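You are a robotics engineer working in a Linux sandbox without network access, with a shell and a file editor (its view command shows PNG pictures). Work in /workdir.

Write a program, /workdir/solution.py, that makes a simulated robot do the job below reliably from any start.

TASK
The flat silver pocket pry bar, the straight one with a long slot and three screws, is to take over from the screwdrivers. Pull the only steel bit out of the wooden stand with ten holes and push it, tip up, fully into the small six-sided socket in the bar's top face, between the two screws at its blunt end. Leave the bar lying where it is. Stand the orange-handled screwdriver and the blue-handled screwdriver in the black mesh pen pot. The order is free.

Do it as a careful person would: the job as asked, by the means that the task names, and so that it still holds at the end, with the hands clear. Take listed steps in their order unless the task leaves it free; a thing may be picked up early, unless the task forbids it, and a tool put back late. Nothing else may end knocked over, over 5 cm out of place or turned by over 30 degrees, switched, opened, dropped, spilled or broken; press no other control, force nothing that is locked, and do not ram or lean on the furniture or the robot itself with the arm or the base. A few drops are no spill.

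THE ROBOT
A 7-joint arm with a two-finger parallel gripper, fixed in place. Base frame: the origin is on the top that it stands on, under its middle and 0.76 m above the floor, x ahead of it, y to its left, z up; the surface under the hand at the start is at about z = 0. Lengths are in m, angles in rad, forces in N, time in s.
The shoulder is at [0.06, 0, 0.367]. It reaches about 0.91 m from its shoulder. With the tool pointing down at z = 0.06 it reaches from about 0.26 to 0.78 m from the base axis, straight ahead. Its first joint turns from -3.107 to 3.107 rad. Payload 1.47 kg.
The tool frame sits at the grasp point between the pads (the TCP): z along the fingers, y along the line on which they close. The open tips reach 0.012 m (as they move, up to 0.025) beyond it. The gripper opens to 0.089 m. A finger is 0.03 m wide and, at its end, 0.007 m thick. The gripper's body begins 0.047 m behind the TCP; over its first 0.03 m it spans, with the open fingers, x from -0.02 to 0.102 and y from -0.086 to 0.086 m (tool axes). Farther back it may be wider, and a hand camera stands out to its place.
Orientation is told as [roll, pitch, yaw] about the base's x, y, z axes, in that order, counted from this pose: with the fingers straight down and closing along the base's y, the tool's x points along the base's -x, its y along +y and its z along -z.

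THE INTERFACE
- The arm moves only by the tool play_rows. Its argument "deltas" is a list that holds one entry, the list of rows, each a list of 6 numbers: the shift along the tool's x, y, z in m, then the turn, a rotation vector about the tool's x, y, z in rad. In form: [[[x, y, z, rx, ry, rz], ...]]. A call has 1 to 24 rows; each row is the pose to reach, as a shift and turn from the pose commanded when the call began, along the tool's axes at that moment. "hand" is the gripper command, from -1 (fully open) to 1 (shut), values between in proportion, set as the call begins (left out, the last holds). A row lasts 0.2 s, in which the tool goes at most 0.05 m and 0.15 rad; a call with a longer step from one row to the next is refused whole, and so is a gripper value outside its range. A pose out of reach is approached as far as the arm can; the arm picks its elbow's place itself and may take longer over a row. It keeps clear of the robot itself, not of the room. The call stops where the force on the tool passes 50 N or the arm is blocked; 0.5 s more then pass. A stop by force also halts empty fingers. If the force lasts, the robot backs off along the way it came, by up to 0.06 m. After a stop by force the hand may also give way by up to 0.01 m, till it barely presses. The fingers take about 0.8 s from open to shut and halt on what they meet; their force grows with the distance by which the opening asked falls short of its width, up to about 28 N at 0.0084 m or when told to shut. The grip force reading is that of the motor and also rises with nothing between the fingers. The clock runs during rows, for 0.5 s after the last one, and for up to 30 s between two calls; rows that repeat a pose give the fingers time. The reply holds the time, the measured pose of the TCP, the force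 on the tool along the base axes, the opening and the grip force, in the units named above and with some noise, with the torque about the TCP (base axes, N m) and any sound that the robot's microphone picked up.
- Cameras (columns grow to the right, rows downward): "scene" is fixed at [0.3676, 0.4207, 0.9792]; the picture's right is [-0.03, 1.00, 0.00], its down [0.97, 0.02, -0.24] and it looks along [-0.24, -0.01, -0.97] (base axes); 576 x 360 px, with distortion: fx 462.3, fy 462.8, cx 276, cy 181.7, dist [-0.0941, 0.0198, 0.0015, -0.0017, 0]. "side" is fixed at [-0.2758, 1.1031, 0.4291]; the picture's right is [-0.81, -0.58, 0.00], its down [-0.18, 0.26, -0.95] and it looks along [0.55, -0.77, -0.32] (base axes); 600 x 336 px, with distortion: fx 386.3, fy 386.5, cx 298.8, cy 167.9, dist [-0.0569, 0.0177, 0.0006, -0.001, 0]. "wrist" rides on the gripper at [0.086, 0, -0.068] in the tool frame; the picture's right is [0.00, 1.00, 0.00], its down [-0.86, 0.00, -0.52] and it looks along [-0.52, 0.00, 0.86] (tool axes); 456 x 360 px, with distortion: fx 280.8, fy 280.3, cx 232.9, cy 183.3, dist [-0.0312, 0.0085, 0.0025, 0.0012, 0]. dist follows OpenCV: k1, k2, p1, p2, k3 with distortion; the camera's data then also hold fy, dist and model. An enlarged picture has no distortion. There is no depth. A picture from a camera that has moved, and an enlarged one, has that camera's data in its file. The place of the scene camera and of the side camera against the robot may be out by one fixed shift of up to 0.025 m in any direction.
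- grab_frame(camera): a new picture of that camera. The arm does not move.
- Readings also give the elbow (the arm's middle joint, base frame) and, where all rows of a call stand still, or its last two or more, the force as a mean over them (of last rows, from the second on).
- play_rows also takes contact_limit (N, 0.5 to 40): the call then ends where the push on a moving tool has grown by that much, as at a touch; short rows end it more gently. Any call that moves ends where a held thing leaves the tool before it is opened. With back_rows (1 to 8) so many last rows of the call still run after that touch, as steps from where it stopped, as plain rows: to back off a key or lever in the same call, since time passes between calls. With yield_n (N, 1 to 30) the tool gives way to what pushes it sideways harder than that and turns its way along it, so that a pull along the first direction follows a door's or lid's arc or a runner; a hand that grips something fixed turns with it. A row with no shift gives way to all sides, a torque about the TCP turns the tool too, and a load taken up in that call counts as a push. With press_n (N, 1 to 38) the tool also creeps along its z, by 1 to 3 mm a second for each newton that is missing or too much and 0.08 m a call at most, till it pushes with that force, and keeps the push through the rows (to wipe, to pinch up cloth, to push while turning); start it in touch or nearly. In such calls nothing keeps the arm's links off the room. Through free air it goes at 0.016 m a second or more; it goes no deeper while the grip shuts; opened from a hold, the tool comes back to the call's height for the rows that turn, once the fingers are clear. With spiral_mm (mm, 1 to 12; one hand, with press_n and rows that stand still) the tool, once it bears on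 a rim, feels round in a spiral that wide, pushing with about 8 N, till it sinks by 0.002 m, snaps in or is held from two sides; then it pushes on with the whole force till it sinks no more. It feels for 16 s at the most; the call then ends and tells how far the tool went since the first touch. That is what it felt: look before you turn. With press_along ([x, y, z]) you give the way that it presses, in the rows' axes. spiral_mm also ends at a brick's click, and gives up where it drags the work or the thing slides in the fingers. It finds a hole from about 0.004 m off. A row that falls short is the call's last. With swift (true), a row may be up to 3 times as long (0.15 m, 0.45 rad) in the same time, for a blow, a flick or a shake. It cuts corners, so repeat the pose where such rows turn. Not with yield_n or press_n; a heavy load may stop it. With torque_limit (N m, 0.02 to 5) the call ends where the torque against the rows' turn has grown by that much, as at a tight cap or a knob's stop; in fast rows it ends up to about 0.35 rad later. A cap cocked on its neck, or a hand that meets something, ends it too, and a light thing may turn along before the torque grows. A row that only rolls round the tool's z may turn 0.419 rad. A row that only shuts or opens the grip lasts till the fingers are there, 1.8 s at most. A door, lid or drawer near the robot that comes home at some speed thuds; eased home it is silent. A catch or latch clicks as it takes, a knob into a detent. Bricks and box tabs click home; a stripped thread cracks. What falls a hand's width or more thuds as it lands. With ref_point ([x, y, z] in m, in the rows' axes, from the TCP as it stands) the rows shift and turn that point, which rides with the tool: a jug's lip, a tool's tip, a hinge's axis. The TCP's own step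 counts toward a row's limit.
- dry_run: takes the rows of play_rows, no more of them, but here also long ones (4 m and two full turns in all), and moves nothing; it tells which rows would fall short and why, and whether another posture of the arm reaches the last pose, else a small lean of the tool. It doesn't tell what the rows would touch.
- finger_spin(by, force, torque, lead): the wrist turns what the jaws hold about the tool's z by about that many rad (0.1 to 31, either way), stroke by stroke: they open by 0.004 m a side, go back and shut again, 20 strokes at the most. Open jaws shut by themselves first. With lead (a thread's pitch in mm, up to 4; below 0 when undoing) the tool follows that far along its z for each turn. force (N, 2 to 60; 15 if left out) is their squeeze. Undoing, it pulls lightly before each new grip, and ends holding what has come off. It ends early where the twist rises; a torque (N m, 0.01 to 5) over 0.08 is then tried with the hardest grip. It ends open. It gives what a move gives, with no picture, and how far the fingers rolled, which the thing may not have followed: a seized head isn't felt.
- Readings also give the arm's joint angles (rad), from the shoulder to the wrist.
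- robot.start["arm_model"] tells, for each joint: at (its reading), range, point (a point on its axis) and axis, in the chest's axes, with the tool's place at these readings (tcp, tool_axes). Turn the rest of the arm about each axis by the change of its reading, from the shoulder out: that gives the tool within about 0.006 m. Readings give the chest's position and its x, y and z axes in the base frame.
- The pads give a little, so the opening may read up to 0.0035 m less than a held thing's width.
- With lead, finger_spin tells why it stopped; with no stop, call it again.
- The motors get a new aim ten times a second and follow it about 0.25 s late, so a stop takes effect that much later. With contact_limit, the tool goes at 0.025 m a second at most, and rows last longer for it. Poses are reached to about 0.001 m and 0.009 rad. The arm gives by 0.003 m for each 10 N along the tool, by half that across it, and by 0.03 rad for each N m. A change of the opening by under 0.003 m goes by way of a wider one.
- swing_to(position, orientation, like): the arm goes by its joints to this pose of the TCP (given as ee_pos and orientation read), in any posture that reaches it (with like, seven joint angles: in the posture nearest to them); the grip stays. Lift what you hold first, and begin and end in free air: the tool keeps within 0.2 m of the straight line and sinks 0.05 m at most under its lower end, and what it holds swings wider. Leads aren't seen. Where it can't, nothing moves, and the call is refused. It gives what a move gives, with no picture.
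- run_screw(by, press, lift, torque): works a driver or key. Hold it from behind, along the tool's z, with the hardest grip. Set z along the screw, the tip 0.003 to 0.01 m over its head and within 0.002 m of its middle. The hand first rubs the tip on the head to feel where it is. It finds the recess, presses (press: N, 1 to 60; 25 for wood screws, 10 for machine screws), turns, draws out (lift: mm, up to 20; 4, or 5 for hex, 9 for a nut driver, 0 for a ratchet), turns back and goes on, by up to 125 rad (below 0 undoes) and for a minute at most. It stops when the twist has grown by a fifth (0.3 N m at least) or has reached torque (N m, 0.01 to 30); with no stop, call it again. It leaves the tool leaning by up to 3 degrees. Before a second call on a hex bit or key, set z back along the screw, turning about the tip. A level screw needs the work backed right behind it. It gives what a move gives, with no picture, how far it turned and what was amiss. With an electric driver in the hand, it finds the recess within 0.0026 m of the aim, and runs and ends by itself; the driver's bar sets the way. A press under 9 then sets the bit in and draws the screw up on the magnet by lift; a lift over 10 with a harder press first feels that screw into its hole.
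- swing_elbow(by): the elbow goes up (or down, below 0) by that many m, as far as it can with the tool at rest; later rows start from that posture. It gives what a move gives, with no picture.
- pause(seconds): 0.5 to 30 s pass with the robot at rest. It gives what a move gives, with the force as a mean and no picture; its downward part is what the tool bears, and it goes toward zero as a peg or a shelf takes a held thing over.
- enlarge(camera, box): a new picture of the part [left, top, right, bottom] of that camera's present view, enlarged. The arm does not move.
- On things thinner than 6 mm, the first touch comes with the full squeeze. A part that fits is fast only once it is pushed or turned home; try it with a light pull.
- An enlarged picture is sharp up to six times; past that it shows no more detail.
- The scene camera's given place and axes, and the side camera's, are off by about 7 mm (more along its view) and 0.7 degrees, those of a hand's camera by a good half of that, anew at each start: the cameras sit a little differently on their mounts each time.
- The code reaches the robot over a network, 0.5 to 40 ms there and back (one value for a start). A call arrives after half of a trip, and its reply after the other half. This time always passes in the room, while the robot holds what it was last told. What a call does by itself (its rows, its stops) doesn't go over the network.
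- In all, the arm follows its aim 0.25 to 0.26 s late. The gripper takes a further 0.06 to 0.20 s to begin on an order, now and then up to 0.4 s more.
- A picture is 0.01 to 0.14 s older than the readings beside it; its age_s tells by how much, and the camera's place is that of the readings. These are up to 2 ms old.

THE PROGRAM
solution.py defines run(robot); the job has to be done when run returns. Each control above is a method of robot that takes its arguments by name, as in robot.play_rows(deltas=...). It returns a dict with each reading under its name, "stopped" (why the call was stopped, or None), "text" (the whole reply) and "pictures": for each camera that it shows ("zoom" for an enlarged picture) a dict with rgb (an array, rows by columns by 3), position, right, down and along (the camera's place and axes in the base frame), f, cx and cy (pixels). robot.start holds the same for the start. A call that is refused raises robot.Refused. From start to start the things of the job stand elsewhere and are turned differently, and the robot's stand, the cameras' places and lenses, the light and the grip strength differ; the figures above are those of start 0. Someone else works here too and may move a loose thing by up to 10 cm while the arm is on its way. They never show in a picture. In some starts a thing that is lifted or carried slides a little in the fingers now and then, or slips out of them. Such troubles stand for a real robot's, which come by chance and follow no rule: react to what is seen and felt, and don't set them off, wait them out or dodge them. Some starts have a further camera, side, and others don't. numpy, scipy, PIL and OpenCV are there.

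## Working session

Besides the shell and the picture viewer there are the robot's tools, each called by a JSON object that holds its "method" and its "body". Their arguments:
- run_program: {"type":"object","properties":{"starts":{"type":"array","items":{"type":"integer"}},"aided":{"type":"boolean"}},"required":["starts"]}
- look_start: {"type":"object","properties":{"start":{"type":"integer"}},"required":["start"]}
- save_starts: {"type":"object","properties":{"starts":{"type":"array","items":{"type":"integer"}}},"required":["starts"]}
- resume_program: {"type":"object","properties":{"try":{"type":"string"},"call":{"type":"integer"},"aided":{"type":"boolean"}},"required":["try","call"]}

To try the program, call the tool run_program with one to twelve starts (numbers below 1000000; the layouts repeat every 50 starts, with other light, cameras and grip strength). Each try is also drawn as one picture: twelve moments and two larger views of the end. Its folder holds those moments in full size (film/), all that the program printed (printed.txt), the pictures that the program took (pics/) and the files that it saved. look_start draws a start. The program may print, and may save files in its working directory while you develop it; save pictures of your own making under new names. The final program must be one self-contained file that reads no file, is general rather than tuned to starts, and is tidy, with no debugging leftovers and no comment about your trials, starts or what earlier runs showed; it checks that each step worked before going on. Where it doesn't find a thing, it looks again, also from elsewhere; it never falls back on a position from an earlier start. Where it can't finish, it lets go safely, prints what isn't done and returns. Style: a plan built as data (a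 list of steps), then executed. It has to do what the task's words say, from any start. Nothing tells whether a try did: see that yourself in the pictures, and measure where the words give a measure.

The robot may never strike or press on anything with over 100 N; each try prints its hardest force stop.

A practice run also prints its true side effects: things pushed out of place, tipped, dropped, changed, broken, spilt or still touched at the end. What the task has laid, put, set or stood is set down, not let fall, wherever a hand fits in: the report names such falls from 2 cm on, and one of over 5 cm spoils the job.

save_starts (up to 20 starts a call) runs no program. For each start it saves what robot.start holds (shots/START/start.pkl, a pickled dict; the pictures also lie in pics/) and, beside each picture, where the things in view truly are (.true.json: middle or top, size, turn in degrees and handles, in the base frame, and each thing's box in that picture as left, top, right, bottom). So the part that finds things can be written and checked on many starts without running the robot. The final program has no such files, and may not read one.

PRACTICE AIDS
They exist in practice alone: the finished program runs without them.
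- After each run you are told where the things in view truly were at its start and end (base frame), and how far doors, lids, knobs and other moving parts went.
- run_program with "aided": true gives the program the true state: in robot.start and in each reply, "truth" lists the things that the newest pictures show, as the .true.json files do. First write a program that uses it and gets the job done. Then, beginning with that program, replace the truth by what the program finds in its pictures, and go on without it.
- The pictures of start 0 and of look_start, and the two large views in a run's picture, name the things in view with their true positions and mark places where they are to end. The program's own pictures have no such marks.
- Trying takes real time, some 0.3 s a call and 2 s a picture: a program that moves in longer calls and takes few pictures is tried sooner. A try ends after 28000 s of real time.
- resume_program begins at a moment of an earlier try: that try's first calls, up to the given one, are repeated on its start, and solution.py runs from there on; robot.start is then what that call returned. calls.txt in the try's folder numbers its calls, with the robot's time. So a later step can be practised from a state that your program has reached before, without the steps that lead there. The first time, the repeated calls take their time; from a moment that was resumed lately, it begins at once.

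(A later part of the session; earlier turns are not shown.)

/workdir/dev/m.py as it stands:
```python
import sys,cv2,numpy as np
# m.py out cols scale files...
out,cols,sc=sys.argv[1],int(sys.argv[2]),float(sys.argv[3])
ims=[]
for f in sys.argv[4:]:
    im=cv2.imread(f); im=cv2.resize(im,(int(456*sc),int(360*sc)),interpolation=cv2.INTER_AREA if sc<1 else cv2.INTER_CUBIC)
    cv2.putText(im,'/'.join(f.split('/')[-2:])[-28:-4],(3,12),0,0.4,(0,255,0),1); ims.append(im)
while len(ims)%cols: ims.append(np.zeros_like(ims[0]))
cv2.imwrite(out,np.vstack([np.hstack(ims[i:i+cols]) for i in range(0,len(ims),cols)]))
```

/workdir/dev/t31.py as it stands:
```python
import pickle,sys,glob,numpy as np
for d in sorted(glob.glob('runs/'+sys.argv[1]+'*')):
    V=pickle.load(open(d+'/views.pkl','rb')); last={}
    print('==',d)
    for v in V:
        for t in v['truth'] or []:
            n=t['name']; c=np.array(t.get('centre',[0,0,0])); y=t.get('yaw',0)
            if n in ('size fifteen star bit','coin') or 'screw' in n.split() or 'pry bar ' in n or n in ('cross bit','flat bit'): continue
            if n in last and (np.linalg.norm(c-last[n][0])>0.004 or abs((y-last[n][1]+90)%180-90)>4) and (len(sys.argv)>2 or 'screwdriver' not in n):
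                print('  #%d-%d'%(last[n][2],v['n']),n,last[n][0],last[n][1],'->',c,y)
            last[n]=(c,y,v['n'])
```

```bash
cd /workdir; cat src/50_job.py; cat dev/drop3.py dev/wrap.py dev/b.sh dev/g.sh
```

```text
class Job:
    """The actions and checks that the plan is made of."""

    def __init__(self, robot):
        self.arm, self.things = Arm(robot), {}
        self.planner = Planner(self.arm, self.things)
        self.eyes = Eyes(self.arm, self.planner)
        self.hand = Hand(self.arm, self.planner, self.eyes)
        self.found, self.calibrated = False, False

    # ---- getting ready

    def find_things(self):
        try:
            self.eyes.survey([name for name in SHAPES if name not in self.things])
            self.found = True
        finally:
            self.mark_area()

    def mark_area(self):
        """The table between the things of the job is taken to be free of clutter."""
        if self.things:
            ends = np.vstack([SHAPES[name].extent(T, 0.015) for name, T in self.things.items() if name in SHAPES])
            self.planner.area = ConvexHull(ends[:, :2]).equations

    def things_found(self):
        return self.found

    def calibrate(self):
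        self.eyes.calibrate()
        self.mark_area()
        self.calibrated = True

    def camera_calibrated(self):
        return self.calibrated

    # ---- the bit

    def find_bit(self):
        """The bit is where it was last seen, in the stand, or else somewhere near where it left the fingers."""
        self.arm.grip(UPRIGHT_BIT_GRIP.opening)
        self.eyes.inspect("bar", distance=0.25)
        near = self.hand.left_at.get("bit", self.eyes.middle())
        for name in {"lying bit", "upright bit"} & set(self.things):
            near = self.things[name][:3, 3]
            with suppress(Snag):
                return self.sight_bit(name)
        if not (self.find_bit_in_stand() or self.eyes.comb(near)):
            raise Snag("the bit is not to be seen")

    def sight_bit(self, name):
        if not self.eyes.sight_bit(name, self.things.pop(name)) or name not in self.things:
            raise Snag("the bit is not where it was")

    def stand_bit_up(self):
        """If the bit lies, pick it up from above and turn the hand level to stand it on the stand's top."""
        if "lying bit" in self.things:
            self.hand.fetch("lying bit", self.sight_bit)
            stance = self.hand.set_down(*bit_stances(self.things["stand"]), margin=0.001, comfort=0.008)
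            self.hand.release("upright bit", level(ends_of("lying bit", stance)[0], STAND_TOP, bearing(stance[:3, 1]) + np.pi / 2))
            self.arm.rise(0.06)
            self.sight_bit("upright bit")

    def find_bit_in_stand(self):
        self.eyes.inspect("stand", distance=0.19, slant=0.42)
        _, clear, holes = self.eyes.holes()
        for hole in holes[np.argsort(clear)[:2]]:
            score, star = self.eyes.star(hole + (BIT_LENGTH - BIT_SUNK) * UP, 0.0015)
            if score > 0.38:
                self.things["upright bit"] = shifted(star, -BIT_LENGTH * UP)
                return True
        return False

    def take_bit(self):
        """Grip the upright bit across its flats, and lift it."""
        for _ in range(3):
            bit = self.things.pop("upright bit")
            paths = [approach(bit @ level([0, 0], 0, k * np.pi / 3) @ UPRIGHT_BIT_GRIP.pose) for k in range(6)]
            index = self.planner.go(paths, np.zeros(6), UPRIGHT_BIT_GRIP.opening, "the bit", without=("stand", "bar"))
            self.hand.descend(paths[index][1])
            score, star = self.eyes.star(carry(bit, BIT_LENGTH * UP))
            if score < 0.3:
                raise Snag("the bit is not where it was")
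            yaw = bearing(-self.arm.pose[:3, 0])
            twist = wrap(bearing(star[:3, 0]) - yaw, np.pi / 3)
            self.things["upright bit"] = bit = level(star[:3, 3], bit[2, 3], yaw + twist)
            if abs(twist) < 0.15:
                break
            self.arm.rise(0.03)
        target = bit @ UPRIGHT_BIT_GRIP.pose
        self.hand.descend(shifted(target, 0.003 * UP))
        self.arm.aim(FINGER_REACH * UP, bit[:3, 3], 0.0005)
        if self.arm.touch(shifted(self.arm.pose, (target[2, 3] - 0.0005 - self.arm.pose[2, 3]) * UP)):
            self.arm.rise(0.0006)
        self.hand.hold("upright bit", UPRIGHT_BIT_GRIP)
        self.arm.rest()
        tip, _ = self.held_bit(self.eyes.shoot(carry(self.arm.pose @ self.hand.held.pose, ring(0.015, BIT_LENGTH, 4))))
        if tip is not None:
            self.hand.note(self.hand.held._replace(pose=frame(tip[:3, 3] + BIT_LENGTH * UP, [-1, 0, 0], -UP)))
        self.arm.rise(0.012, 0.003)
        self.arm.rise(0.045 - carry(self.arm.pose, self.hand.held.pose[:3, 3])[2], 0.008)
        self.hand.check()

    def held_bit(self, view):
        """The pose of the held bit's tip, if it is seen, and the place of its foot, in the tool frame."""
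        tool = self.arm.pose
        expected = tool @ self.hand.held.pose @ level([0, 0], BIT_LENGTH)
        score, tip = STAR.search(view, expected, 0.007, 0.0001)[0]
        seen = score > 0.28 and np.linalg.norm((tip - expected)[:3, 3]) < 0.003
        below = tool @ pose(carry(np.linalg.inv(tool), tip[:3, 3]) + BIT_LENGTH * UP, np.diag([1.0, -1, -1]))
        clear, foot = FOOT.search(view, below, 0.0012, 0.0001)[0]
        tip, foot = np.linalg.inv(tool) @ tip, carry(np.linalg.inv(tool), (foot if clear > 0.3 else below)[:3, 3])
        log('held bit %.2f %.2f' % (score, clear), mm(tip[:3, 3]), mm(foot), 'phase %.1f' % np.degrees(wrap(bearing(tip[:3, 0]), np.pi / 3)))  # dev
        return tip if seen else None, foot

    def go_to_socket(self):
        """Carry the bit over the socket; gives the way, in the bar's frame, in which it is to slide into it."""
        bar, foot = self.things["bar"], self.hand.held.pose[:3, 3]
        mouth, paths, costs, ways = carry(bar, SOCKET), [], [], []
        for (way, cost), side in product(SLIDE_WAYS, (-1, 1)):
            ahead = bar[:3, :3] @ heading(way)
            yaw = bearing(ahead) + side * np.pi / 2
            paths.append([bit_pose(mouth + height * UP, foot, yaw, ahead, tilt)
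                          for height, tilt in ((0.036, 0), (0.018, 0), (0.005, ENTRY_TILT), (SOCKET_FLOOR - BAR_TOP, 0))])
            costs.append(cost)
            ways.append(heading(way))
        return ways[self.planner.go(paths, costs, self.arm.opening, "the socket", without=("bar",))]

    def sight_socket(self, way):
        """Hold the bit just over the socket and look at both; gives the socket's pose, the bit's foot and the tool's yaw for it."""
        bar, inside = self.things["bar"], self.hand.held.pose
        yaw = bearing(-self.arm.pose[:3, 0])
        yaw += wrap(bearing(bar[:3, :3] @ way) + np.pi / 2 - yaw, np.pi)
        self.hand.descend(bit_pose(carry(bar, SOCKET) + 0.018 * UP, inside[:3, 3], yaw))
        self.arm.rest()
        self.hand.check()
        view = self.eyes.shoot(np.vstack([carry(bar, SOCKET + ring(0.02, 0, 8)), carry(self.arm.pose @ inside, ring(0.005, BIT_LENGTH, 4))]))
        tip, foot = self.held_bit(view)
        if tip is None or np.linalg.norm((tip[:3, 3] - inside[:3, 3])[:2]) > 0.0012:
            raise Snag("the bit has shifted in the fingers")
        socket = self.eyes.socket(view)
        if socket is None:
            return None, foot, yaw
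        twist = wrap(bearing((self.arm.pose @ tip)[:3, 0]) - bearing(-self.arm.pose[:3, 0]), np.pi / 3)
        yaw += wrap(bearing(socket[:3, :3] @ way) + np.pi / 2 - yaw, np.pi)
        return socket, foot, yaw - (twist if abs(twist) > 0.08 else 0)

    def insert_bit(self):
        way, home = self.go_to_socket(), None
        for _ in range(5):
            self.hand.check()
            socket, foot, yaw = self.sight_socket(way)
            if socket is None:
                self.arm.rise(0.03)
                self.eyes.inspect("bar", distance=0.22)
                way, home = self.go_to_socket(), None
                continue
            home = socket[:3, 3] if home is None else home
            if self.slide_in(socket[:3, 3], socket[:3, :3] @ way, foot, yaw, home):
                return self.hand.release("bar", level(home, BAR_TOP, bearing(socket[:3, 0])) @ pose(-SOCKET, np.eye(3)))
            self.arm.rise(0.008, 0.002)
        raise Snag("the bit did not go into the socket")

    def slide_in(self, mouth, ahead, foot, yaw, home):
        """Slide the tilted bit along the bar till its foot's edge drops into the socket, right it and push it home."""
        side, start = np.cross(UP, ahead), mouth - 0.0028 * ahead

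        def depth():
            return mouth[2] - carry(self.arm.pose, foot)[2]

        def glide(shift, rotation, force, rows=12):
            R = self.arm.pose[:3, :3]
            self.arm.play([np.r_[shift @ R, rotation @ R] * (i + 1) / rows for i in range(rows)],
                          press_n=force, press_along=(-UP @ R).tolist(), ref_point=foot.tolist())
            log('RES glide', mm(np.array([ahead, side, UP]) @ (carry(self.arm.pose, foot) - mouth)), np.round(rotation, 2), force)  # dev
            self.hand.check()

        self.arm.reach(bit_pose(start + 0.008 * UP, foot, yaw, ahead, ENTRY_TILT), 0.005)
        self.arm.reach(bit_pose(start + 0.003 * UP, foot, yaw, ahead, ENTRY_TILT), 0.003)
        self.arm.aim(foot, start, 0.0005, 5)
        self.arm.touch(shifted(self.arm.pose, -0.004 * UP), 0.0005, 1.5)
        log('RES touch', mm(np.array([ahead, side, UP]) @ (carry(self.arm.pose, foot) - mouth)), 'cos %.1f' % (ahead @ self.things['bar'][:3, 0]))  # dev
        if depth() < -0.003:
            raise Snag("the bit has shifted in the fingers")
        glide(0.0045 * ahead, 0 * side, 1, 24)
        for _ in range(2):
            if depth() < 0.0005:
                glide(0.0015 * ahead, 0 * side, 1)
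        for _ in range(3):
            glide((0.0006 if depth() < 0.002 else 0) * ahead, -ENTRY_TILT / 3 * side, 2)
        for twist in (0.06, -0.12, 0.06):
            if 0.0005 < depth() < 0.004:
                glide(0 * ahead, twist * UP, 4, 8)
        if depth() < 0.0015:
            return False
        for force in (12, 12, 16):
            glide(0 * ahead, 0 * side, force, 10)
            if depth() < 0.005:
                return False
            self.arm.play(np.zeros((4, 6)), press_n=1)
            glide((home - carry(self.arm.pose, foot)) * [1, 1, 0], 0 * side, 1)
            if self.bit_is_fast():
                break
        return True

    def bit_is_fast(self):
        """Grip the bit anew and pull lightly: if it is fast, the hand bears some of the bar's weight."""
        self.arm.grip(UPRIGHT_BIT_GRIP.opening)
        unloaded, seat = self.arm.rest(1.5), self.arm.pose
        self.arm.grip(0)
        self.arm.rise(0.003, 0.0005)
        pull = (unloaded - self.arm.rest(1.5))[2]
        log('RES pull %.2f' % pull, mm((self.arm.pose - seat)[:3, 3]))  # dev
        self.arm.move(seat, 0.0005)
        return pull > 0.5

    def bit_offset(self):
        """How far the bit's tip is seen, at a slant, from where it is when the bit is fully in the socket."""
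        self.arm.grip(0.03)
        bar = self.eyes.inspect("bar", distance=0.22)
        paths = [[upright(carry(bar, SOCKET) + 0.07 * UP, bearing(bar[:3, 0]) + side * np.pi / 2 + skew)]
                 for skew in (0, -0.6, 0.6) for side in (-1, 1)]
        self.planner.go(paths, [0, 0, 1, 1, 1, 1], self.arm.opening, "the socket")
        self.arm.rest()
        view = self.eyes.shoot(carry(bar, SOCKET + np.vstack([ring(0.022, 0, 8), ring(0.006, BIT_LENGTH, 4)])))
        socket = self.eyes.socket(view)
        if socket is None:
            return np.inf
        tip = level(socket[:3, 3], SOCKET_FLOOR + BIT_LENGTH)
        score, star = STAR.search(view, tip, 0.005, 0.00012)[0]
        log('RES seated %.2f' % score, mm((star - tip)[:3, 3] @ self.arm.pose[:3, :3]), _T.get('size fifteen star bit', {}).get('foot_top_z'))  # dev
        return np.linalg.norm((star - tip)[:3, 3]) if score > 0.35 else np.inf

    def press_bit(self):
        """Push on the bit's tip with a finger tip, from above the socket."""
        finger, mouth = np.array([0, 0.004, FINGER_REACH]), carry(self.things["bar"], SOCKET)
        self.arm.grip(0)
        self.arm.aim(finger, mouth, 0.001)
        if self.arm.touch(shifted(self.arm.pose, (0.024 - carry(self.arm.pose, finger)[2]) * UP), 0.002):
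            self.arm.play(np.zeros((8, 6)), press_n=12)
        self.arm.rise(0.04, 0.008)

    def bit_seated(self):
        """Whether the bit is fully in the socket; one that stands proud is first pushed home."""
        offset = self.bit_offset() if "bit" in self.hand.left_at else np.inf
        if SEATED < offset < 0.006:
            self.press_bit()
            offset = self.bit_offset()
        return offset <= SEATED

    # ---- the screwdrivers

    def sight_driver(self, name):
        self.eyes.inspect(name, distance=0.27)

    def take_driver(self, name):
        self.eyes.inspect("pot")
        self.sight_driver(name)
        self.things.pop(name + " in pot", None)
        self.hand.fetch(name, self.sight_driver)

    def stand_driver(self, name):
        """Lower the held screwdriver into the pot, tip first, till it stands on the floor."""
        for _ in range(3):
            pot = self.things["pot"]
            paths, costs = pot_paths(pot, self.hand.held.pose)
            _, entry, _, end = paths[self.planner.go(paths, costs, self.hand.held.grip.opening, "the pot", margin=0.001, comfort=0.006)]
            self.hand.check()
            if self.eyes.shows(RIM, pot, 0.25):
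                break
            moved = (self.eyes.inspect("pot", aside=0.35) - pot)[:3, 3]
            self.things.update({other: shifted(T, moved) for other, T in self.things.items() if other.endswith(" in pot")})
        else:
            raise Snag("the pot is not to be seen clearly")
        self.eyes.shows(HANDLES[name], self.arm.pose @ self.hand.held.pose, 0)  # dev
        self.arm.reach(entry, 0.015)
        self.hand.check()
        self.arm.touch(shifted(end, 0.012 * UP), 0.005, 3.0)
        if self.arm.pose[2, 3] > end[2, 3] + 0.03:
            raise Snag("the %s screwdriver met something on its way into the pot" % name)
        self.arm.touch(shifted(self.arm.pose, (end[2, 3] - 0.012 - self.arm.pose[2, 3]) * UP), 0.001, 2.0)
        log('RES floor', mm(self.arm.pose[:3, 3] - end[:3, 3]), 'elev %.0f' % np.degrees(np.arcsin(-end[2, 2])))  # dev
        self.hand.check()
        if self.arm.pose[2, 3] < end[2, 3] - POT_FLOOR / 2 and not self.eyes.shows(RIM, pot, 0.2, 0.015):
            raise Snag("the pot is not where it was")
        self.hand.release(name + " in pot", end @ self.hand.held.pose)

    def driver_stands(self, name):
        if name not in self.hand.left_at or not self.eyes.in_pot(name):
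            return False
        self.things.pop(name, None)
        return True

    def withdraw(self):
        """Take the hand well clear of the work."""
        self.arm.rise(max(0.0, 0.26 - self.arm.pose[2, 3]))


# dev: let the drivers fall on purpose, on the way to the pot
_stand_driver = Job.stand_driver
_count = {}
def stand_driver(self, name):
    _count[name] = _count.get(name, 0) + 1
    if _count[name] <= 2:
        rng = np.random.default_rng(int(abs(self.things['pot'][0, 3]) * 100000) + _count[name])
        paths, costs = pot_paths(self.things["pot"], self.hand.held.pose)
        _, index, q = self.planner.rank(paths, costs, self.hand.held.grip.opening, margin=0.001, comfort=0.006)[0]
        stops = self.planner.route(q)
        for stop in stops[:-1]: self.arm.swing(stop)
        self.arm.swing(self.arm.joints + (stops[-1] - self.arm.joints) * rng.uniform(0.2, 0.9))
        log('RES drop at', mm(self.arm.pose[:3, 3]))
        self.arm.grip(0.035)
        self.arm.grip(0)
        self.hand.check()
    return _stand_driver(self, name)
Job.stand_driver = stand_driver
PLAN[:] = PLAN[:2] + [s._replace(actions=[Job.take_driver, Job.stand_driver]) for s in PLAN[3:]]


# ---------------------------------------------------------------- development only
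import pickle, time, functools
_T = {}; _N = [0]; _LOG = open('log.txt', 'w'); _t0 = time.time(); _VIEWS = []
_NAMES = {'stand': 'bit stand', 'bar': 'pocket pry bar', 'pot': 'pen pot', 'orange': 'cross screwdriver', 'blue': 'flat screwdriver'}
def log(*a):
    print('%4.0fs #%d' % (time.time() - _t0, _N[0]), *a, file=_LOG, flush=True)
def mm(v): return np.round(np.asarray(v) * 1000, 1).tolist()
def _truth(o):
    for t in o.get('truth') or []: _T[t['name']] = t
class Spy:
    def __init__(s, r): s.r = r; s.start = r.start; s.Refused = r.Refused; _truth(r.start)
    def __getattr__(s, k):
        def call(**kw):
            try: o = getattr(s.r, k)(**kw)
            except s.Refused as e: log('REFUSED', k, e); raise
            _truth(o)
            if k == 'enlarge': _N[0] += 1; s.last = o['pictures']['zoom']; s.truth = o.get('truth')
            elif k != 'dry_run':
                _PATH.append((_N[0], k, o['joint angles'], o['opening'], _PL[0].load.copy()))
                log('  ', k, {a: b for a, b in kw.items() if a in ('hand', 'contact_limit', 'press_n', 'spiral_mm')}, 't=%.1f' % o['clock'], mm(o['ee_pos']), 'w=%.1f' % (o['opening'] * 1000), 'F', o.get('mean force', o['wrist_force']), (o['stopped'] or '')[:90], *[l for l in o['text'].split('\n') if 'sound' in l or 'hear' in l])
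            return o
        return call
_shoot = Eyes.shoot
def shoot(self, points=None, camera='wrist'):
    v = _shoot(self, points, camera); r = self.arm.robot
    p = dict(r.last); cv2.imwrite('v%03d.png' % _N[0], p.pop('rgb')[..., ::-1])
    _VIEWS.append(dict(n=_N[0], pic=p, camera=camera, correction=self.corrections[camera].copy(), tool=self.arm.pose, things=dict(self.things), truth=r.truth, caller=__import__('sys')._getframe(1).f_code.co_name))
    pickle.dump(_VIEWS, open('views.pkl', 'wb')); v.n = _N[0]; v.name = camera
    return v
Eyes.shoot = shoot
_search = Shape.search
def search(self, view, plane, radius, pitch, swing=np.pi, count=1):
    fits = _search(self, view, plane, radius, pitch, swing, count)
    name = ([k for k, v in SHAPES.items() if v is self] + ['H' + k for k, v in HANDLES.items() if v is self] + [k for k, v in globals().items() if v is self])[0]
    if name not in ('HOLE', 'UPRIGHT_BIT') and radius != 0.001:
        t = _T.get(_NAMES.get(name))
        if name == 'UPRIGHT_BIT': t = _T.get('size fifteen star bit')
        if name in ('LYING_BIT', 'BIT_ON_WOOD'): t = _T.get('size fifteen star bit')
        log('S', name, getattr(view, 'name', ''), getattr(view, 'n', ''), 'r=%g p=%g' % (radius, pitch), *['| %.2f %s %.1f%s' % (s, mm(F[:3, 3]), np.degrees(bearing(F[:3, 0])), ' err %s' % mm(F[:2, 3] - t['centre'][:2]) if t else '') for s, F in fits[:3]])
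    return fits
Shape.search = search
_init = Snag.__init__
def snag(self, *a): _init(self, *a); log('SNAG', *a)
Snag.__init__ = snag
_PATH = []; _PL = []
_pinit = Planner.__init__
def pinit(self, *a): _pinit(self, *a); _PL.append(self)
Planner.__init__ = pinit
_run = run
def run(robot):
    try: _run(Spy(robot))
    finally: pickle.dump((_PATH, {k: v for k, v in robot.start.items() if k != 'pictures'}), open('path.pkl', 'wb')); print('real %.0fs, %d pictures' % (time.time() - _t0, _N[0]))
#!/bin/bash
# dev build: b.sh [extra files]; final build: b.sh final
cd /workdir
if [ "$1" = final ]; then cat src/[0-5]*.py | grep -v '# dev$' > solution.py; else cat src/[0-5]*.py "$@" dev/wrap.py > solution.py; fi
python -c "import ast;ast.parse(open('solution.py').read())" && wc -l solution.py
#!/bin/bash
# g.sh run pattern [width]
for d in /workdir/runs/$1*; do echo "== $(basename $d)"; grep -E "$2" $d/log.txt | sed -e "s/ wrist [0-9]* / /; s/p=0.000[0-9]* //; s/{'name.*//" | cut -c1-${3:-130}; done
```

```bash
cd /workdir; dev/g.sh 037_start60 'in pot|SNAG|RES drop' 220; dev/g.sh 037_start66 'in pot|SNAG|RES ' 220; ls runs/037_start60 | grep -v '^v'; cat runs/037_start60/printed.txt
```

```text
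== 037_start60
 131s #20 RES drop at [386.9, 450.2, 371.4]
 132s #20 SNAG the orange slipped out of the fingers
 159s #29 in pot orange [0.23 0.03] [285.4, 430.1, 91.0] [-0.07  0.13 -0.99] 
 345s #102 SNAG not found: orange
 368s #110 in pot orange [0.2  0.06] [279.5, 463.2, 91.0] [-0.02 -0.15 -0.99] 
 549s #185 SNAG not found: orange
 572s #194 in pot orange [0.12 0.23] [282.5, 463.8, 91.0] [ 0.03 -0.15 -0.99] 
 603s #205 SNAG the blue slipped out of the fingers
 626s #213 in pot blue [-0.  0.] [270.1, 420.7, 88.2] [ 0.15  0.26 -0.96] 
 673s #226 RES drop at [237.3, 606.2, 95.9]
 675s #226 SNAG the blue slipped out of the fingers
 692s #232 in pot blue [0. 0.] [316.5, 446.9, 91.0] [-0.15 -0.   -0.99] 
 711s #237 RES drop at [199.9, 496.4, 288.5]
 713s #237 SNAG the blue slipped out of the fingers
 737s #245 in pot blue [0.13 0.  ] [261.4, 447.1, 88.2] [ 0.3  -0.   -0.96] 
 757s #252 in pot orange [0.25 0.03] [295.3, 429.8, 91.0] [-0.09  0.12 -0.99] 
 787s #261 in pot blue [0.12 0.  ] [262.0, 453.9, 88.2] [ 0.28  0.09 -0.96] 
 981s #335 SNAG not found: orange
1013s #344 in pot orange [0.22 0.09] [283.7, 461.2, 91.0] [ 0.   -0.15 -0.99] 
1202s #418 SNAG not found: orange
1235s #427 in pot orange [0.26 0.05] [283.8, 461.4, 91.0] [ 0.   -0.15 -0.99] 
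1437s #503 SNAG not found: orange
1470s #512 in pot orange [0.2  0.13] [267.0, 457.8, 83.4] [ 0.23 -0.37 -0.9 ] 
1547s #530 in pot blue [0.76 0.71] [301.6, 437.9, 83.4] [-0.43  0.01 -0.9 ] 
1565s #536 in pot orange [0.21 0.17] [276.5, 475.0, 91.0] [ 0.   -0.15 -0.99] 
1578s #540 in pot blue [0.76 0.72] [301.6, 438.0, 83.4] [-0.43  0.01 -0.9 ] 
== 037_start66
  82s #8 RES gauge 0.85 [0.0, 0.0, 8.0]
 103s #14 RES calibration [-0.1, -0.8, 5.5, 5.8, -3.6, -5.4] 4 38 0.4
 128s #20 RES drop at [221.9, 453.5, 236.0]
 130s #20 SNAG the orange slipped out of the fingers
 147s #25 in pot orange [-0.    0.22] [286.4, 349.5, 88.2] [-0.05 -0.29 -0.96] 
 171s #30 RES drop at [274.5, 460.0, 145.8]
 173s #30 SNAG the orange slipped out of the fingers
 191s #35 in pot orange [-0.    0.41] [257.0, 309.7, 83.4] [ 0.43  0.08 -0.9 ] 
 215s #39 RES set down orange [-0.1, -0.3, 0.3] [0.1, -0.1, -0.9] [0.0, -0.02, 0.01]
 241s #44 RES floor [-0.1, -0.4, 0.2] elev 49
 255s #48 in pot orange [0.62 0.8 ] [291.8, 306.2, 83.4] [-0.01  0.43 -0.9 ] 
 276s #53 RES drop at [344.1, 225.9, 310.1]
 278s #53 SNAG the blue slipped out of the fingers
 294s #58 in pot blue [0.   0.23] [311.6, 305.1, 88.2] [-0.29 -0.04 -0.96] 
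 322s #62 RES set down blue [-0.3, 0.6, -0.0] [-0.4, -0.4, 1.0] [0.03, 0.03, 0.01]
 339s #65 RES drop at [396.6, 427.5, 189.1]
 341s #65 SNAG the blue slipped out of the fingers
 358s #70 in pot blue [0.   0.08] [287.6, 349.2, 83.4] [-0.33 -0.29 -0.9 ] 
 391s #77 RES floor [0.2, -0.9, 16.4] elev 49
 425s #92 in pot blue [0.63 0.01] [220.3, 359.4, 88.2] [-0.04 -0.29 -0.96] 
 520s #143 in pot orange [0.51 0.69] [222.9, 337.6, 83.4] [-0.14  0.41 -0.9 ] 
 553s #159 in pot blue [0.46 0.37] [211.4, 350.7, 91.0] [ 0.14 -0.05 -0.99] 
calls.txt
film
film.png
log.txt
path.pkl
pics
printed.txt
solution.py
stand the orange screwdriver in the pot: the orange slipped out of the fingers
stand the orange screwdriver in the pot: not found: orange
stand the orange screwdriver in the pot: not found: orange
stand the blue screwdriver in the pot: the blue slipped out of the fingers
stand the blue screwdriver in the pot: the blue slipped out of the fingers
stand the blue screwdriver in the pot: the blue slipped out of the fingers
stand the orange screwdriver in the pot: not found: orange
stand the orange screwdriver in the pot: not found: orange
stand the orange screwdriver in the pot: not found: orange
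real 1579s, 540 pictures
```

```bash
cd /workdir; for r in 035 034 037; do dev/g.sh $r 'in pot' 60 | grep -v '==' | awk '{print $5,$6,$7,$8}' | tr '\n' ';'; echo; echo; done
```

```text
orange [0.59 0.55] [302.3,;blue [0.66 0.72] [295.9,;orange [0.64 0.65] [309.5,;blue [0.53 0.59] [308.8,;orange [0.69 0.56] [392.2,;blue [0.59 0.69] [380.9,;orange [0.59 0.68] [395.2,;blue [0.62 0.58] [381.3,;orange [0.58 0.65] [282.7,;blue [0.58 0.62] [296.2,;orange [0.63 0.62] [273.0,;blue [0.58 0.53] [291.6,;orange [0.6 0.7] [441.5,;blue [0.51 0.68] [454.5,;orange [0.66 0.52] [436.9,;blue [0.62 0.46] [454.8,;orange [0.55 0.49] [366.9,;blue [0.61 0.72] [377.5,;orange [0.49 0.64] [373.4,;blue [0.63 0.61] [375.9,;orange [0.5 0.62] [374.5,;blue [0.64 0.6 ];blue [0.55 0.63] [336.5,;blue [0.54 0.49] [327.9,;orange [0.6 0.68] [332.0,;orange [0.65 0.54] [321.6,;blue [0.51 0.53] [330.0,;orange [0.58 0.54] [392.2,;blue [0.67 0.47] [373.5,;orange [0.58 0.55] [391.6,;blue [0.65 0.46] [373.1,;orange [0.48 0.58] [394.2,;blue [0.68 0.46] [373.9,;orange [0.46 0.61] [230.1,;blue [0.67 0.66] [244.9,;orange [0.49 0.55] [232.6,;blue [0.55 0.74] [254.8,;orange [0.62 0.58] [235.0,;blue [0.73 0.61] [237.7,;orange [0.7 0.55] [248.4,;blue [0.68 0.7 ];orange [0.66 0.58] [409.0,;blue [0.54 0.61] [417.4,;orange [0.51 0.7 ];blue [0.59 0.71] [411.1,;

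orange [0.46 0.67] [431.1,;blue [0.71 0.64] [438.5,;orange [0.61 0.6 ];blue [0.62 0.64] [438.1,;orange [0.61 0.51] [233.2,;blue [0.52 0.63] [245.4,;orange [0.59 0.52] [234.9,;blue [0.56 0.6 ];orange [0.63 0.49] [179.8,;blue [0.63 0.56] [175.9,;orange [0.6 0.48] [175.7,;blue [0.49 0.63] [171.5,;orange [0.58 0.65] [393.4,;orange [0.69 0.58] [393.3,;blue [0.64 0.52] [403.9,;orange [0.69 0.54] [390.0,;blue [0.63 0.4 ];orange [0.53 0.51] [152.3,;blue [0.66 0.55] [147.3,;orange [0.54 0.53] [153.3,;blue [0.57 0.64] [138.4,;orange [0.5 0.56] [358.0,;blue [0.71 0.62] [372.3,;orange [0.68 0.44] [356.5,;blue [0.7 0.65] [372.6,;orange [0.52 0.54] [131.2,;blue [0.51 0.67] [145.6,;orange [0.55 0.55] [130.9,;blue [0.61 0.5 ];orange [0.6 0.59] [329.6,;blue [0.63 0.66] [322.4,;orange [0.6 0.69] [342.1,;blue [0.68 0.5 ];

orange [0.08 0.54] [262.1,;orange [ 0.08 -0.01];orange [0.68 0.69] [292.8,;blue [-0. 0.] [293.9,;blue [0. 0.] [317.9,;blue [0.58 0.73] [296.4,;orange [0.7 0.65] [296.2,;blue [0.53 0.72] [284.1,;orange [-0.06 0.33] [316.5,;orange [-0. 0.25] [309.5,;blue [0. 0.42] [310.0,;blue [0. 0.17] [320.9,;blue [0.68 0.74] [327.7,;orange [0.2 0.06] [321.2,;blue [0.67 0.8 ];orange [0.67 0.71] [347.5,;orange [0.64 0.74] [340.9,;blue [0.67 0.71] [326.7,;orange [-0.01 0.23] [236.6,;orange [0.75 0.56] [247.1,;blue [0.73 0.56] [213.3,;orange [0.7 0.41] [245.0,;blue [0.65 0.71] [231.1,;orange [0.23 0.03] [285.4,;orange [0.2 0.06] [279.5,;orange [0.12 0.23] [282.5,;blue [-0. 0.] [270.1,;blue [0. 0.] [316.5,;blue [0.13 0. ];orange [0.25 0.03] [295.3,;blue [0.12 0. ];orange [0.22 0.09] [283.7,;orange [0.26 0.05] [283.8,;orange [0.2 0.13] [267.0,;blue [0.76 0.71] [301.6,;orange [0.21 0.17] [276.5,;blue [0.76 0.72] [301.6,;orange [ 0.27 -0.;orange [-0. 0.03] [485.5,;blue [0.03 0. ];blue [-0. 0.22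] [466.1,;blue [-0. 0.01] [433.0,;orange [ 0.05 -0.;blue [-0. 0.35] [461.3,;orange [ 0.06 -0.;orange [ 0.06 -0.;orange [0.64 0.66] [428.5,;blue [-0. 0.02] [473.9,;blue [0.62 0.75] [449.9,;orange [0.62 0.66] [427.2,;blue [0.61 0.74] [450.7,;orange [-0. 0.22] [286.4,;orange [-0. 0.41] [257.0,;orange [0.62 0.8 ];blue [0. 0.23] [311.6,;blue [0. 0.08] [287.6,;blue [0.63 0.01] [220.3,;orange [0.51 0.69] [222.9,;blue [0.46 0.37] [211.4,;orange [0.73 0.43] [205.6,;blue [-0. -0.] [200.7,;blue [0. 0.] [179.8,;blue [0. 0.] [193.3,;orange [0.74 0.38] [205.4,;blue [0. 0.] [202.9,;blue [0.05 0. ];blue [0.7 0.71] [183.2,;orange [0.55 0.31] [206.6,;blue [0.66 0.7 ];orange [ 0.27 -0.01];orange [ 0.23 -0.02];orange [0.63 0.65] [274.3,;blue [ 0.36 -0.01];blue [0. 0.] [281.6,;blue [0.67 0.79] [257.7,;orange [0.65 0.65] [278.1,;blue [0.68 0.79] [258.0,;
```

```bash
cd /workdir; python dev/m.py dev/v.png 2 1 runs/037_start60/v535.png runs/037_start60/v536.png runs/037_start60/v021.png runs/037_start60/v031.png; ls runs/037_start60/film; grep -n 'camera\|scene' runs/037_start60/log.txt | sed -n 1,14p | cut -c1-200
```

```text
00_0s.png
01_40s.png
02_66s.png
03_102s.png
04_144s.png
05_203s.png
06_253s.png
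07_355s.png
08_493s.png
09_644s.png
10_714s.png
11_834s.png
1:  10s #1 S stand scene 1 r=0.44 p=0.002 | 0.56 [41.2, 453.6, 19.0] 89.8 err [0.2, 3.6] | 0.31 [42.0, 404.6, 19.0] 91.0 err [1.0, -45.4] | 0.28 [42.1, 502.3, 19.0] 88.9 err [1.1, 52.3]
2:  13s #2 S stand scene 2 r=0.018 p=0.001 | 0.56 [41.3, 452.0, 19.0] 89.9 err [0.3, 2.0]
3:  36s #2 S bar scene 1 r=0.44 p=0.002 | 0.44 [166.2, 588.4, 9.5] 86.3 | 0.34 [550.5, 456.7, 9.5] 101.2 | 0.34 [-130.4, 270.9, 9.5] 89.8
4:  40s #3 S bar scene 3 r=0.018 p=0.001 | 0.52 [165.0, 587.7, 9.5] 87.5
5:  43s #3 S BAR_DETAILS scene 3 r=0.018 p=0.0006 | 0.46 [165.8, 606.7, 9.5] 87.4
6:  47s #3 S BAR_DETAILS scene 3 r=0.018 p=0.0006 | 0.14 [166.4, 593.1, 9.5] -89.8
7:  47s #3 S pot scene 1 r=0.44 p=0.002 | 0.51 [291.5, 447.8, 98.0] 0.0 err [6.5, 1.8] | 0.27 [255.6, 434.1, 98.0] 0.0 err [-29.4, -11.9] | 0.24 [43.2, 421.4, 98.0] 0.0 err [-241.8, -24.6]
8:  50s #4 S pot scene 4 r=0.018 p=0.001 | 0.53 [290.6, 447.4, 98.0] 0.0 err [5.6, 1.4]
9:  58s #4 S orange scene 1 r=0.44 p=0.002 | 0.64 [167.3, 805.6, 11.5] 45.4 err [6.3, 11.6] | 0.33 [96.1, 726.6, 11.5] -129.8 err [-64.9, -67.4] | 0.33 [142.1, 774.4, 11.5] 42.9 err [-18.9, -19.6]
10:  62s #5 S orange scene 5 r=0.018 p=0.001 | 0.58 [166.6, 807.3, 11.5] 47.1 err [5.6, 13.3]
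11:  70s #5 S blue scene 1 r=0.44 p=0.002 | 0.53 [318.5, 618.1, 11.5] 83.2 err [2.5, 4.1] | 0.32 [497.7, 1016.5, 11.5] -95.1 err [181.7, 402.5] | 0.32 [524.6, 264.1, 11.5] -178.7 err [208.6, -349.9]
12:  73s #6 S blue scene 6 r=0.018 p=0.001 | 0.53 [324.5, 622.0, 11.5] 83.2 err [8.5, 8.0]
114: 183s #37 S orange scene 37 r=0.44 p=0.002 | 0.39 [103.1, 261.1, 11.5] 40.3 err [69.1, 70.1] | 0.33 [13.9, 212.7, 11.5] -172.6 err [-20.1, 21.7] | 0.29 [-115.5, 375.0, 11.5] 98.0 err [-149.5, 184.
115: 185s #38 S orange scene 38 r=0.018 p=0.001 | 0.30 [103.2, 269.5, 11.5] 47.0 err [69.2, 78.5]
```

View /workdir/dev/v.png

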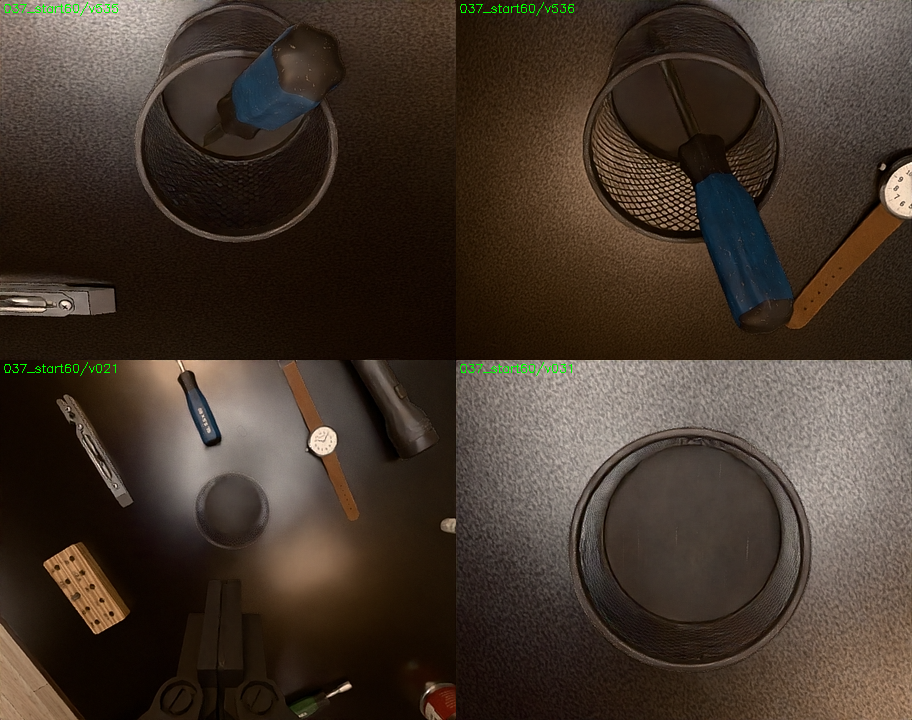

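View /workdir/runs/037_start60/film.png

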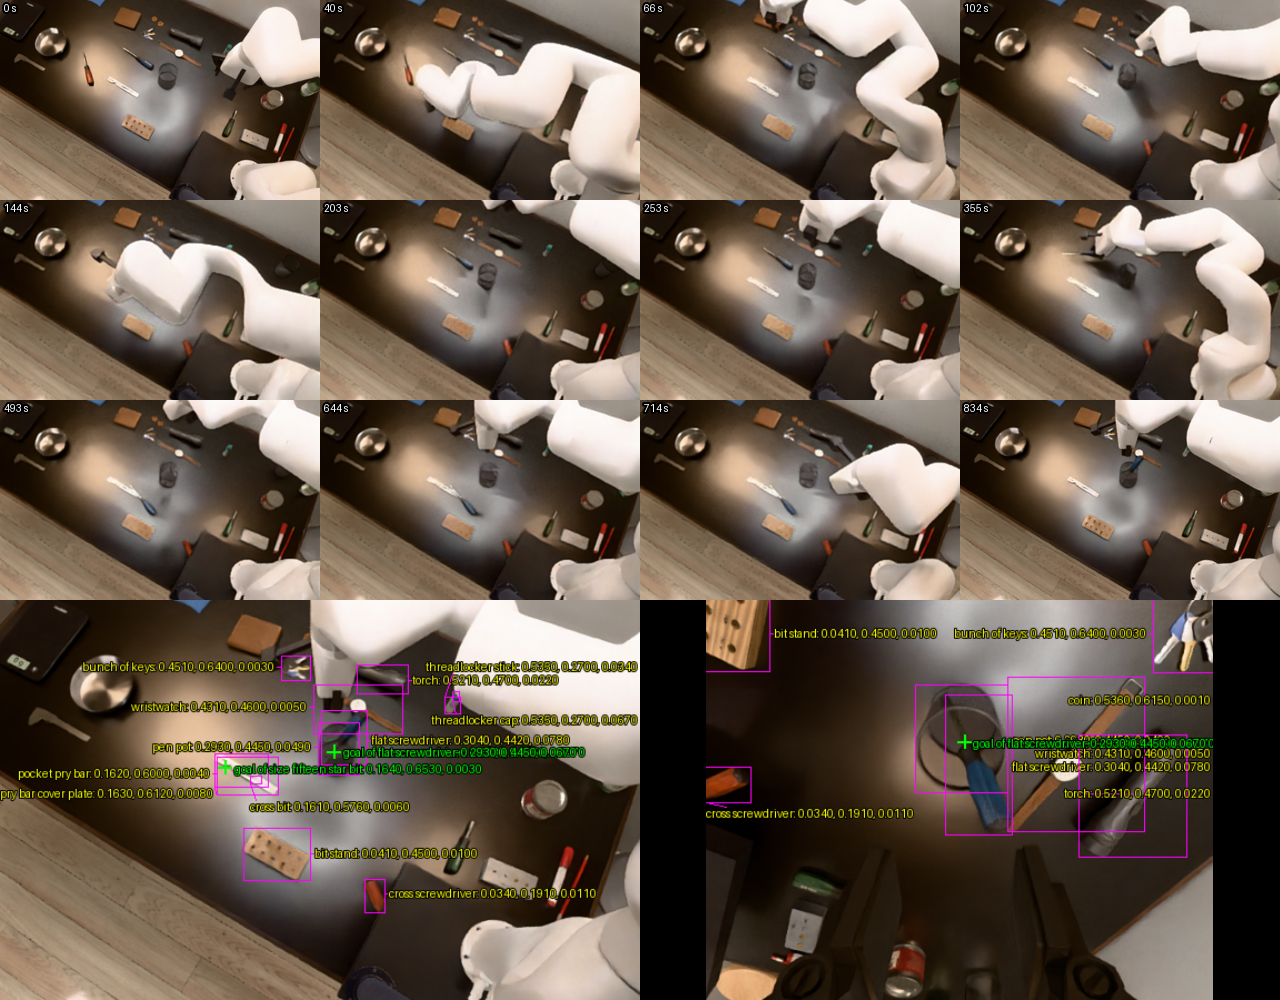

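```bash
cd /workdir; python dev/t31.py 037_start66 all | cut -c1-200 | head -40; sed -n '/358s #70/,/425s #92/p' runs/037_start66/log.txt | cut -c1-210
```

```text
== runs/037_start66
  #20-21 cross screwdriver [0.183 0.702 0.011] 159.0 -> [0.265 0.466 0.011] -159.0
  #20-21 pen pot [0.281 0.329 0.049] -103.0 -> [0.281 0.318 0.049] -104.0
  #30-31 cross screwdriver [0.265 0.466 0.011] -159.0 -> [0.16  0.379 0.011] 154.0
  #30-31 pen pot [0.281 0.318 0.049] -104.0 -> [0.283 0.313 0.049] -100.0
  #39-40 cross screwdriver [0.16  0.379 0.011] 154.0 -> [0.219 0.457 0.011] -150.0
  #42-43 cross screwdriver [0.219 0.457 0.011] -150.0 -> [0.237 0.397 0.204] 121.0
  #44-45 cross screwdriver [0.237 0.397 0.204] 121.0 -> [0.288 0.305 0.077] 118.0
  #53-54 flat screwdriver [0.379 0.679 0.011] 92.0 -> [0.331 0.207 0.011] -127.0
  #62-63 cross screwdriver [0.286 0.308 0.077] 117.0 -> [0.291 0.318 0.077] 149.0
  #62-63 pen pot [0.281 0.316 0.049] -100.0 -> [0.281 0.321 0.049] -96.0
  #62-63 flat screwdriver [0.331 0.207 0.011] -127.0 -> [0.287 0.634 0.011] 150.0
  #65-66 flat screwdriver [0.287 0.634 0.011] 150.0 -> [0.399 0.519 0.011] 36.0
  #75-76 flat screwdriver [0.399 0.519 0.011] 36.0 -> [0.365 0.276 0.204] -28.0
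  #77-78 cross screwdriver [0.291 0.318 0.077] 149.0 -> [0.228 0.336 0.078] 104.0
  #77-78 pen pot [0.281 0.321 0.049] -96.0 -> [0.229 0.346 0.049] -109.0
  #77-78 flat screwdriver [0.365 0.276 0.204] -28.0 -> [0.257 0.336 0.102] -30.0
 358s #70 in pot blue [0.   0.08] [287.6, 349.2, 83.4] [-0.33 -0.29 -0.9 ] {'name': 'flat screwdriver', 'centre': [0.399, 0.519, 0.011], 'size': [0.172, 0.026, 0.023], 'yaw': 36.0, 'tilt': 0, 'foot_top_z': [0.0
 359s #70    swing_to {} t=373.1 [275.1, 354.9, 304.5] w=12.1 F [0.8, 1.0, -0.3] 
 359s #70    pause {} t=374.1 [275.2, 354.6, 304.6] w=12.1 F [0.11, -0.01, -0.18] 
 361s #71 S stand wrist 71 r=0.04 p=0.0015 | 0.80 [48.8, 399.4, 19.0] 90.4 err [1.8, -0.6]
 361s #71 S pot wrist 71 r=0.04 p=0.0015 | 0.44 [282.1, 321.5, 98.0] 0.0 err [1.1, 0.5]
 363s #72 S pot wrist 72 r=0.018 p=0.001 | 0.55 [282.2, 321.6, 98.0] 0.0 err [1.2, 0.6]
 364s #72    swing_to {} t=376.1 [337.2, 465.3, 265.1] w=12.1 F [-0.3, -0.3, 0.3] 
 364s #72    swing_to {} t=377.3 [380.7, 549.3, 187.8] w=12.1 F [0.0, 0.2, -0.4] 
 365s #72    pause {} t=378.3 [380.7, 549.5, 187.9] w=12.1 F [0.15, -0.15, -0.06] 
 367s #73 S bar wrist 73 r=0.04 p=0.0015 | 0.63 [169.4, 550.1, 9.5] 88.7 err [1.4, 0.1]
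 367s #73 S blue wrist 73 r=0.04 p=0.0015 | 0.54 [397.6, 518.1, 11.5] 36.5 err [-1.4, -0.9]
 369s #74 S blue wrist 74 r=0.018 p=0.001 | 0.56 [396.8, 518.8, 11.5] 36.8 err [-2.2, -0.2]
 370s #74    play_rows {'hand': 0.05617977528089879} t=381.0 [380.7, 549.5, 188.0] w=42.3 F [-0.11, 0.06, -0.26] 
 370s #74    swing_to {} t=382.8 [328.4, 565.0, 108.7] w=42.3 F [-0.3, 0.4, 0.7] 
 371s #74    swing_to {} t=384.5 [320.5, 483.9, 118.3] w=42.3 F [-0.7, -0.6, 0.3] 
 371s #74    swing_to {} t=385.4 [322.1, 463.1, 82.0] w=42.3 F [-0.4, 0.0, -1.1] 
 372s #74    pause {} t=386.4 [322.1, 463.0, 81.9] w=42.3 F [0.0, -0.06, -0.14] 
 373s #75 S Hblue wrist 75 r=0.006 p=0.0007 | 0.70 [398.7, 518.3, 11.5] 36.1
 374s #75    play_rows {'contact_limit': 4.0} t=389.7 [348.0, 481.5, 31.2] w=42.3 F [0.2, -0.9, 0.1] 
 375s #75    play_rows {'hand': 1.0} t=391.2 [348.2, 480.7, 30.9] w=26.0 F [-0.09, -0.27, 0.06] 
 375s #75    play_rows {} t=392.4 [348.2, 480.8, 30.9] w=26.0 F [0.35, -0.13, 0.22] 
 377s #75    play_rows {} t=394.9 [348.6, 481.5, 75.1] w=26.0 F [-0.5, 0.5, -0.3] 
 380s #75    swing_to {} t=398.1 [349.7, 561.8, 341.0] w=26.0 F [-0.8, 0.5, -0.6] 
 381s #75    swing_to {} t=399.8 [426.4, 391.5, 233.8] w=26.0 F [-0.1, 0.8, -0.9] 
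 382s #75    swing_to {} t=401.4 [365.5, 275.2, 271.0] w=26.0 F [-0.4, 0.3, -0.6] 
 382s #75    pause {} t=402.5 [365.3, 275.3, 270.8] w=26.0 F [-0.24, -0.26, -0.48] 
 384s #76 S RIM wrist 76 r=0.006 p=0.0007 | 0.52 [283.1, 320.0, 98.0] 0.0
 384s #76    pause {} t=403.6 [365.3, 275.3, 270.8] w=26.0 F [-0.09, 0.35, -0.76] 
 386s #77 S Hblue wrist 77 r=0.006 p=0.0007 | 0.60 [364.9, 275.2, 205.0] -23.5
 387s #77    play_rows {} t=407.0 [257.2, 336.9, 271.8] w=26.0 F [-0.2, 0.5, -0.3] 
 390s #77    play_rows {'contact_limit': 3.0} t=412.1 [264.9, 331.1, 170.0] w=26.0 F [-0.7, -0.4, -0.7] stopped in row 22: the force on the tool changed by as much as was asked; the commanded po
 391s #77    play_rows {'contact_limit': 2.0} t=413.2 [265.2, 331.4, 169.8] w=26.0 F [1.2, -0.3, 0.4] stopped in row 3: the force on the tool changed by as much as was asked; the commanded pos
 391s #77 RES floor [0.2, -0.9, 16.4] elev 49
 391s #77    play_rows {'hand': 0.05617977528089879} t=414.7 [264.8, 332.3, 169.7] w=41.8 F [0.02, 0.2, 0.14] 
 392s #77    play_rows {} t=416.8 [299.8, 312.3, 215.2] w=41.8 F [0.5, 0.5, 0.4] 
 393s #77    swing_to {} t=419.0 [251.2, 310.5, 304.2] w=41.8 F [-0.3, -0.2, 0.1] 
 393s #77    pause {} t=420.1 [251.4, 310.4, 304.0] w=41.8 F [-0.21, -0.09, -0.03] 
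 396s #78 S bar wrist 78 r=0.04 p=0.0015 | 0.47 [169.3, 549.0, 9.5] 88.5 err [1.3, -1.0]
 396s #78 S pot wrist 78 r=0.04 p=0.0015 | 0.19 [314.0, 351.8, 98.0] 0.0 err [85.0, 5.8]
 396s #78 S pot wrist 78 r=0.14 p=0.002 | 0.35 [344.6, 232.1, 98.0] 0.0 err [115.6, -113.9] | 0.27 [333.2, 371.6, 98.0] 0.0 err [104.2, 25.6]
 397s #79 S pot wrist 79 r=0.018 p=0.001 | 0.13 [333.3, 240.5, 98.0] 0.0 err [104.3, -105.5]
 399s #80 S pot wrist 80 r=0.018 p=0.001 | 0.09 [335.1, 354.6, 98.0] 0.0 err [106.1, 8.6]
 400s #81 S pot scene 81 r=0.44 p=0.002 | 0.23 [50.8, 11.3, 98.0] 0.0 err [-178.2, -334.7] | 0.23 [377.3, 226.8, 98.0] 0.0 err [148.3, -119.2] | 0.23 [357.2, 227.7, 98.0] 0.0 err [128.2, -118.3]
 402s #82 S pot scene 82 r=0.018 p=0.001 | 0.09 [346.0, 247.0, 98.0] 0.0 err [117.0, -99.0]
 404s #83 S pot scene 83 r=0.018 p=0.001 | 0.07 [366.5, 223.9, 98.0] 0.0 err [137.5, -122.1]
 405s #84 S pot scene 84 r=0.018 p=0.001 | 0.18 [51.2, 10.4, 98.0] 0.0 err [-177.8, -335.6]
 407s #85 S pot scene 85 r=0.018 p=0.001 | 0.12 [208.6, 43.1, 98.0] 0.0 err [-20.4, -302.9]
 409s #86 S pot scene 86 r=0.018 p=0.001 | 0.14 [472.7, 703.0, 98.0] 0.0 err [243.7, 357.0]
 410s #86    swing_to {} t=423.2 [200.8, 364.4, 356.3] w=41.8 F [0.2, -0.2, 0.2] 
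 411s #86    pause {} t=424.2 [201.0, 364.1, 355.9] w=41.8 F [0.07, -0.01, 0.05] 
 413s #87 S pot wrist 87 r=0.44 p=0.002 | 0.30 [272.1, 441.3, 98.0] 0.0 err [43.1, 95.3] | 0.29 [229.1, 349.6, 98.0] 0.0 err [0.1, 3.6] | 0.25 [291.5, 268.2, 98.0] 0.0 err [62.5, -77.8]
 414s #88 S pot wrist 88 r=0.018 p=0.001 | 0.39 [230.0, 347.7, 98.0] 0.0 err [1.0, 1.7]
 415s #88    swing_to {} t=427.4 [201.8, 371.6, 303.8] w=41.8 F [0.0, 0.3, 0.3] 
 416s #88    pause {} t=428.4 [201.9, 371.6, 303.9] w=41.8 F [0.08, 0.38, 0.18] 
 417s #89 S pot wrist 89 r=0.04 p=0.0015 | 0.37 [225.0, 347.4, 98.0] 0.0 err [-4.0, 1.4]
 419s #90 S pot wrist 90 r=0.018 p=0.001 | 0.37 [226.9, 345.5, 98.0] 0.0 err [-2.1, -0.5]
 420s #90    swing_to {} t=431.1 [231.0, 365.9, 297.0] w=41.8 F [0.7, 0.2, -0.4] 
 421s #90    pause {} t=432.1 [230.9, 366.1, 297.2] w=41.8 F [0.21, -0.19, 0.21] 
 423s #91    swing_to {} t=435.6 [207.3, 338.1, 296.4] w=41.8 F [0.3, 0.1, -0.1] 
 424s #91    pause {} t=436.6 [207.2, 338.3, 297.4] w=41.8 F [-0.13, -0.1, 0.02] 
 425s #92 in pot blue [0.63 0.01] [220.3, 359.4, 88.2] [-0.04 -0.29 -0.96] {'name': 'flat screwdriver', 'centre': [0.257, 0.336, 0.102], 'size': [0.172, 0.026, 0.023], 'yaw': -30.0, 'tilt': 7, 'foot_top_z': [0.
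```

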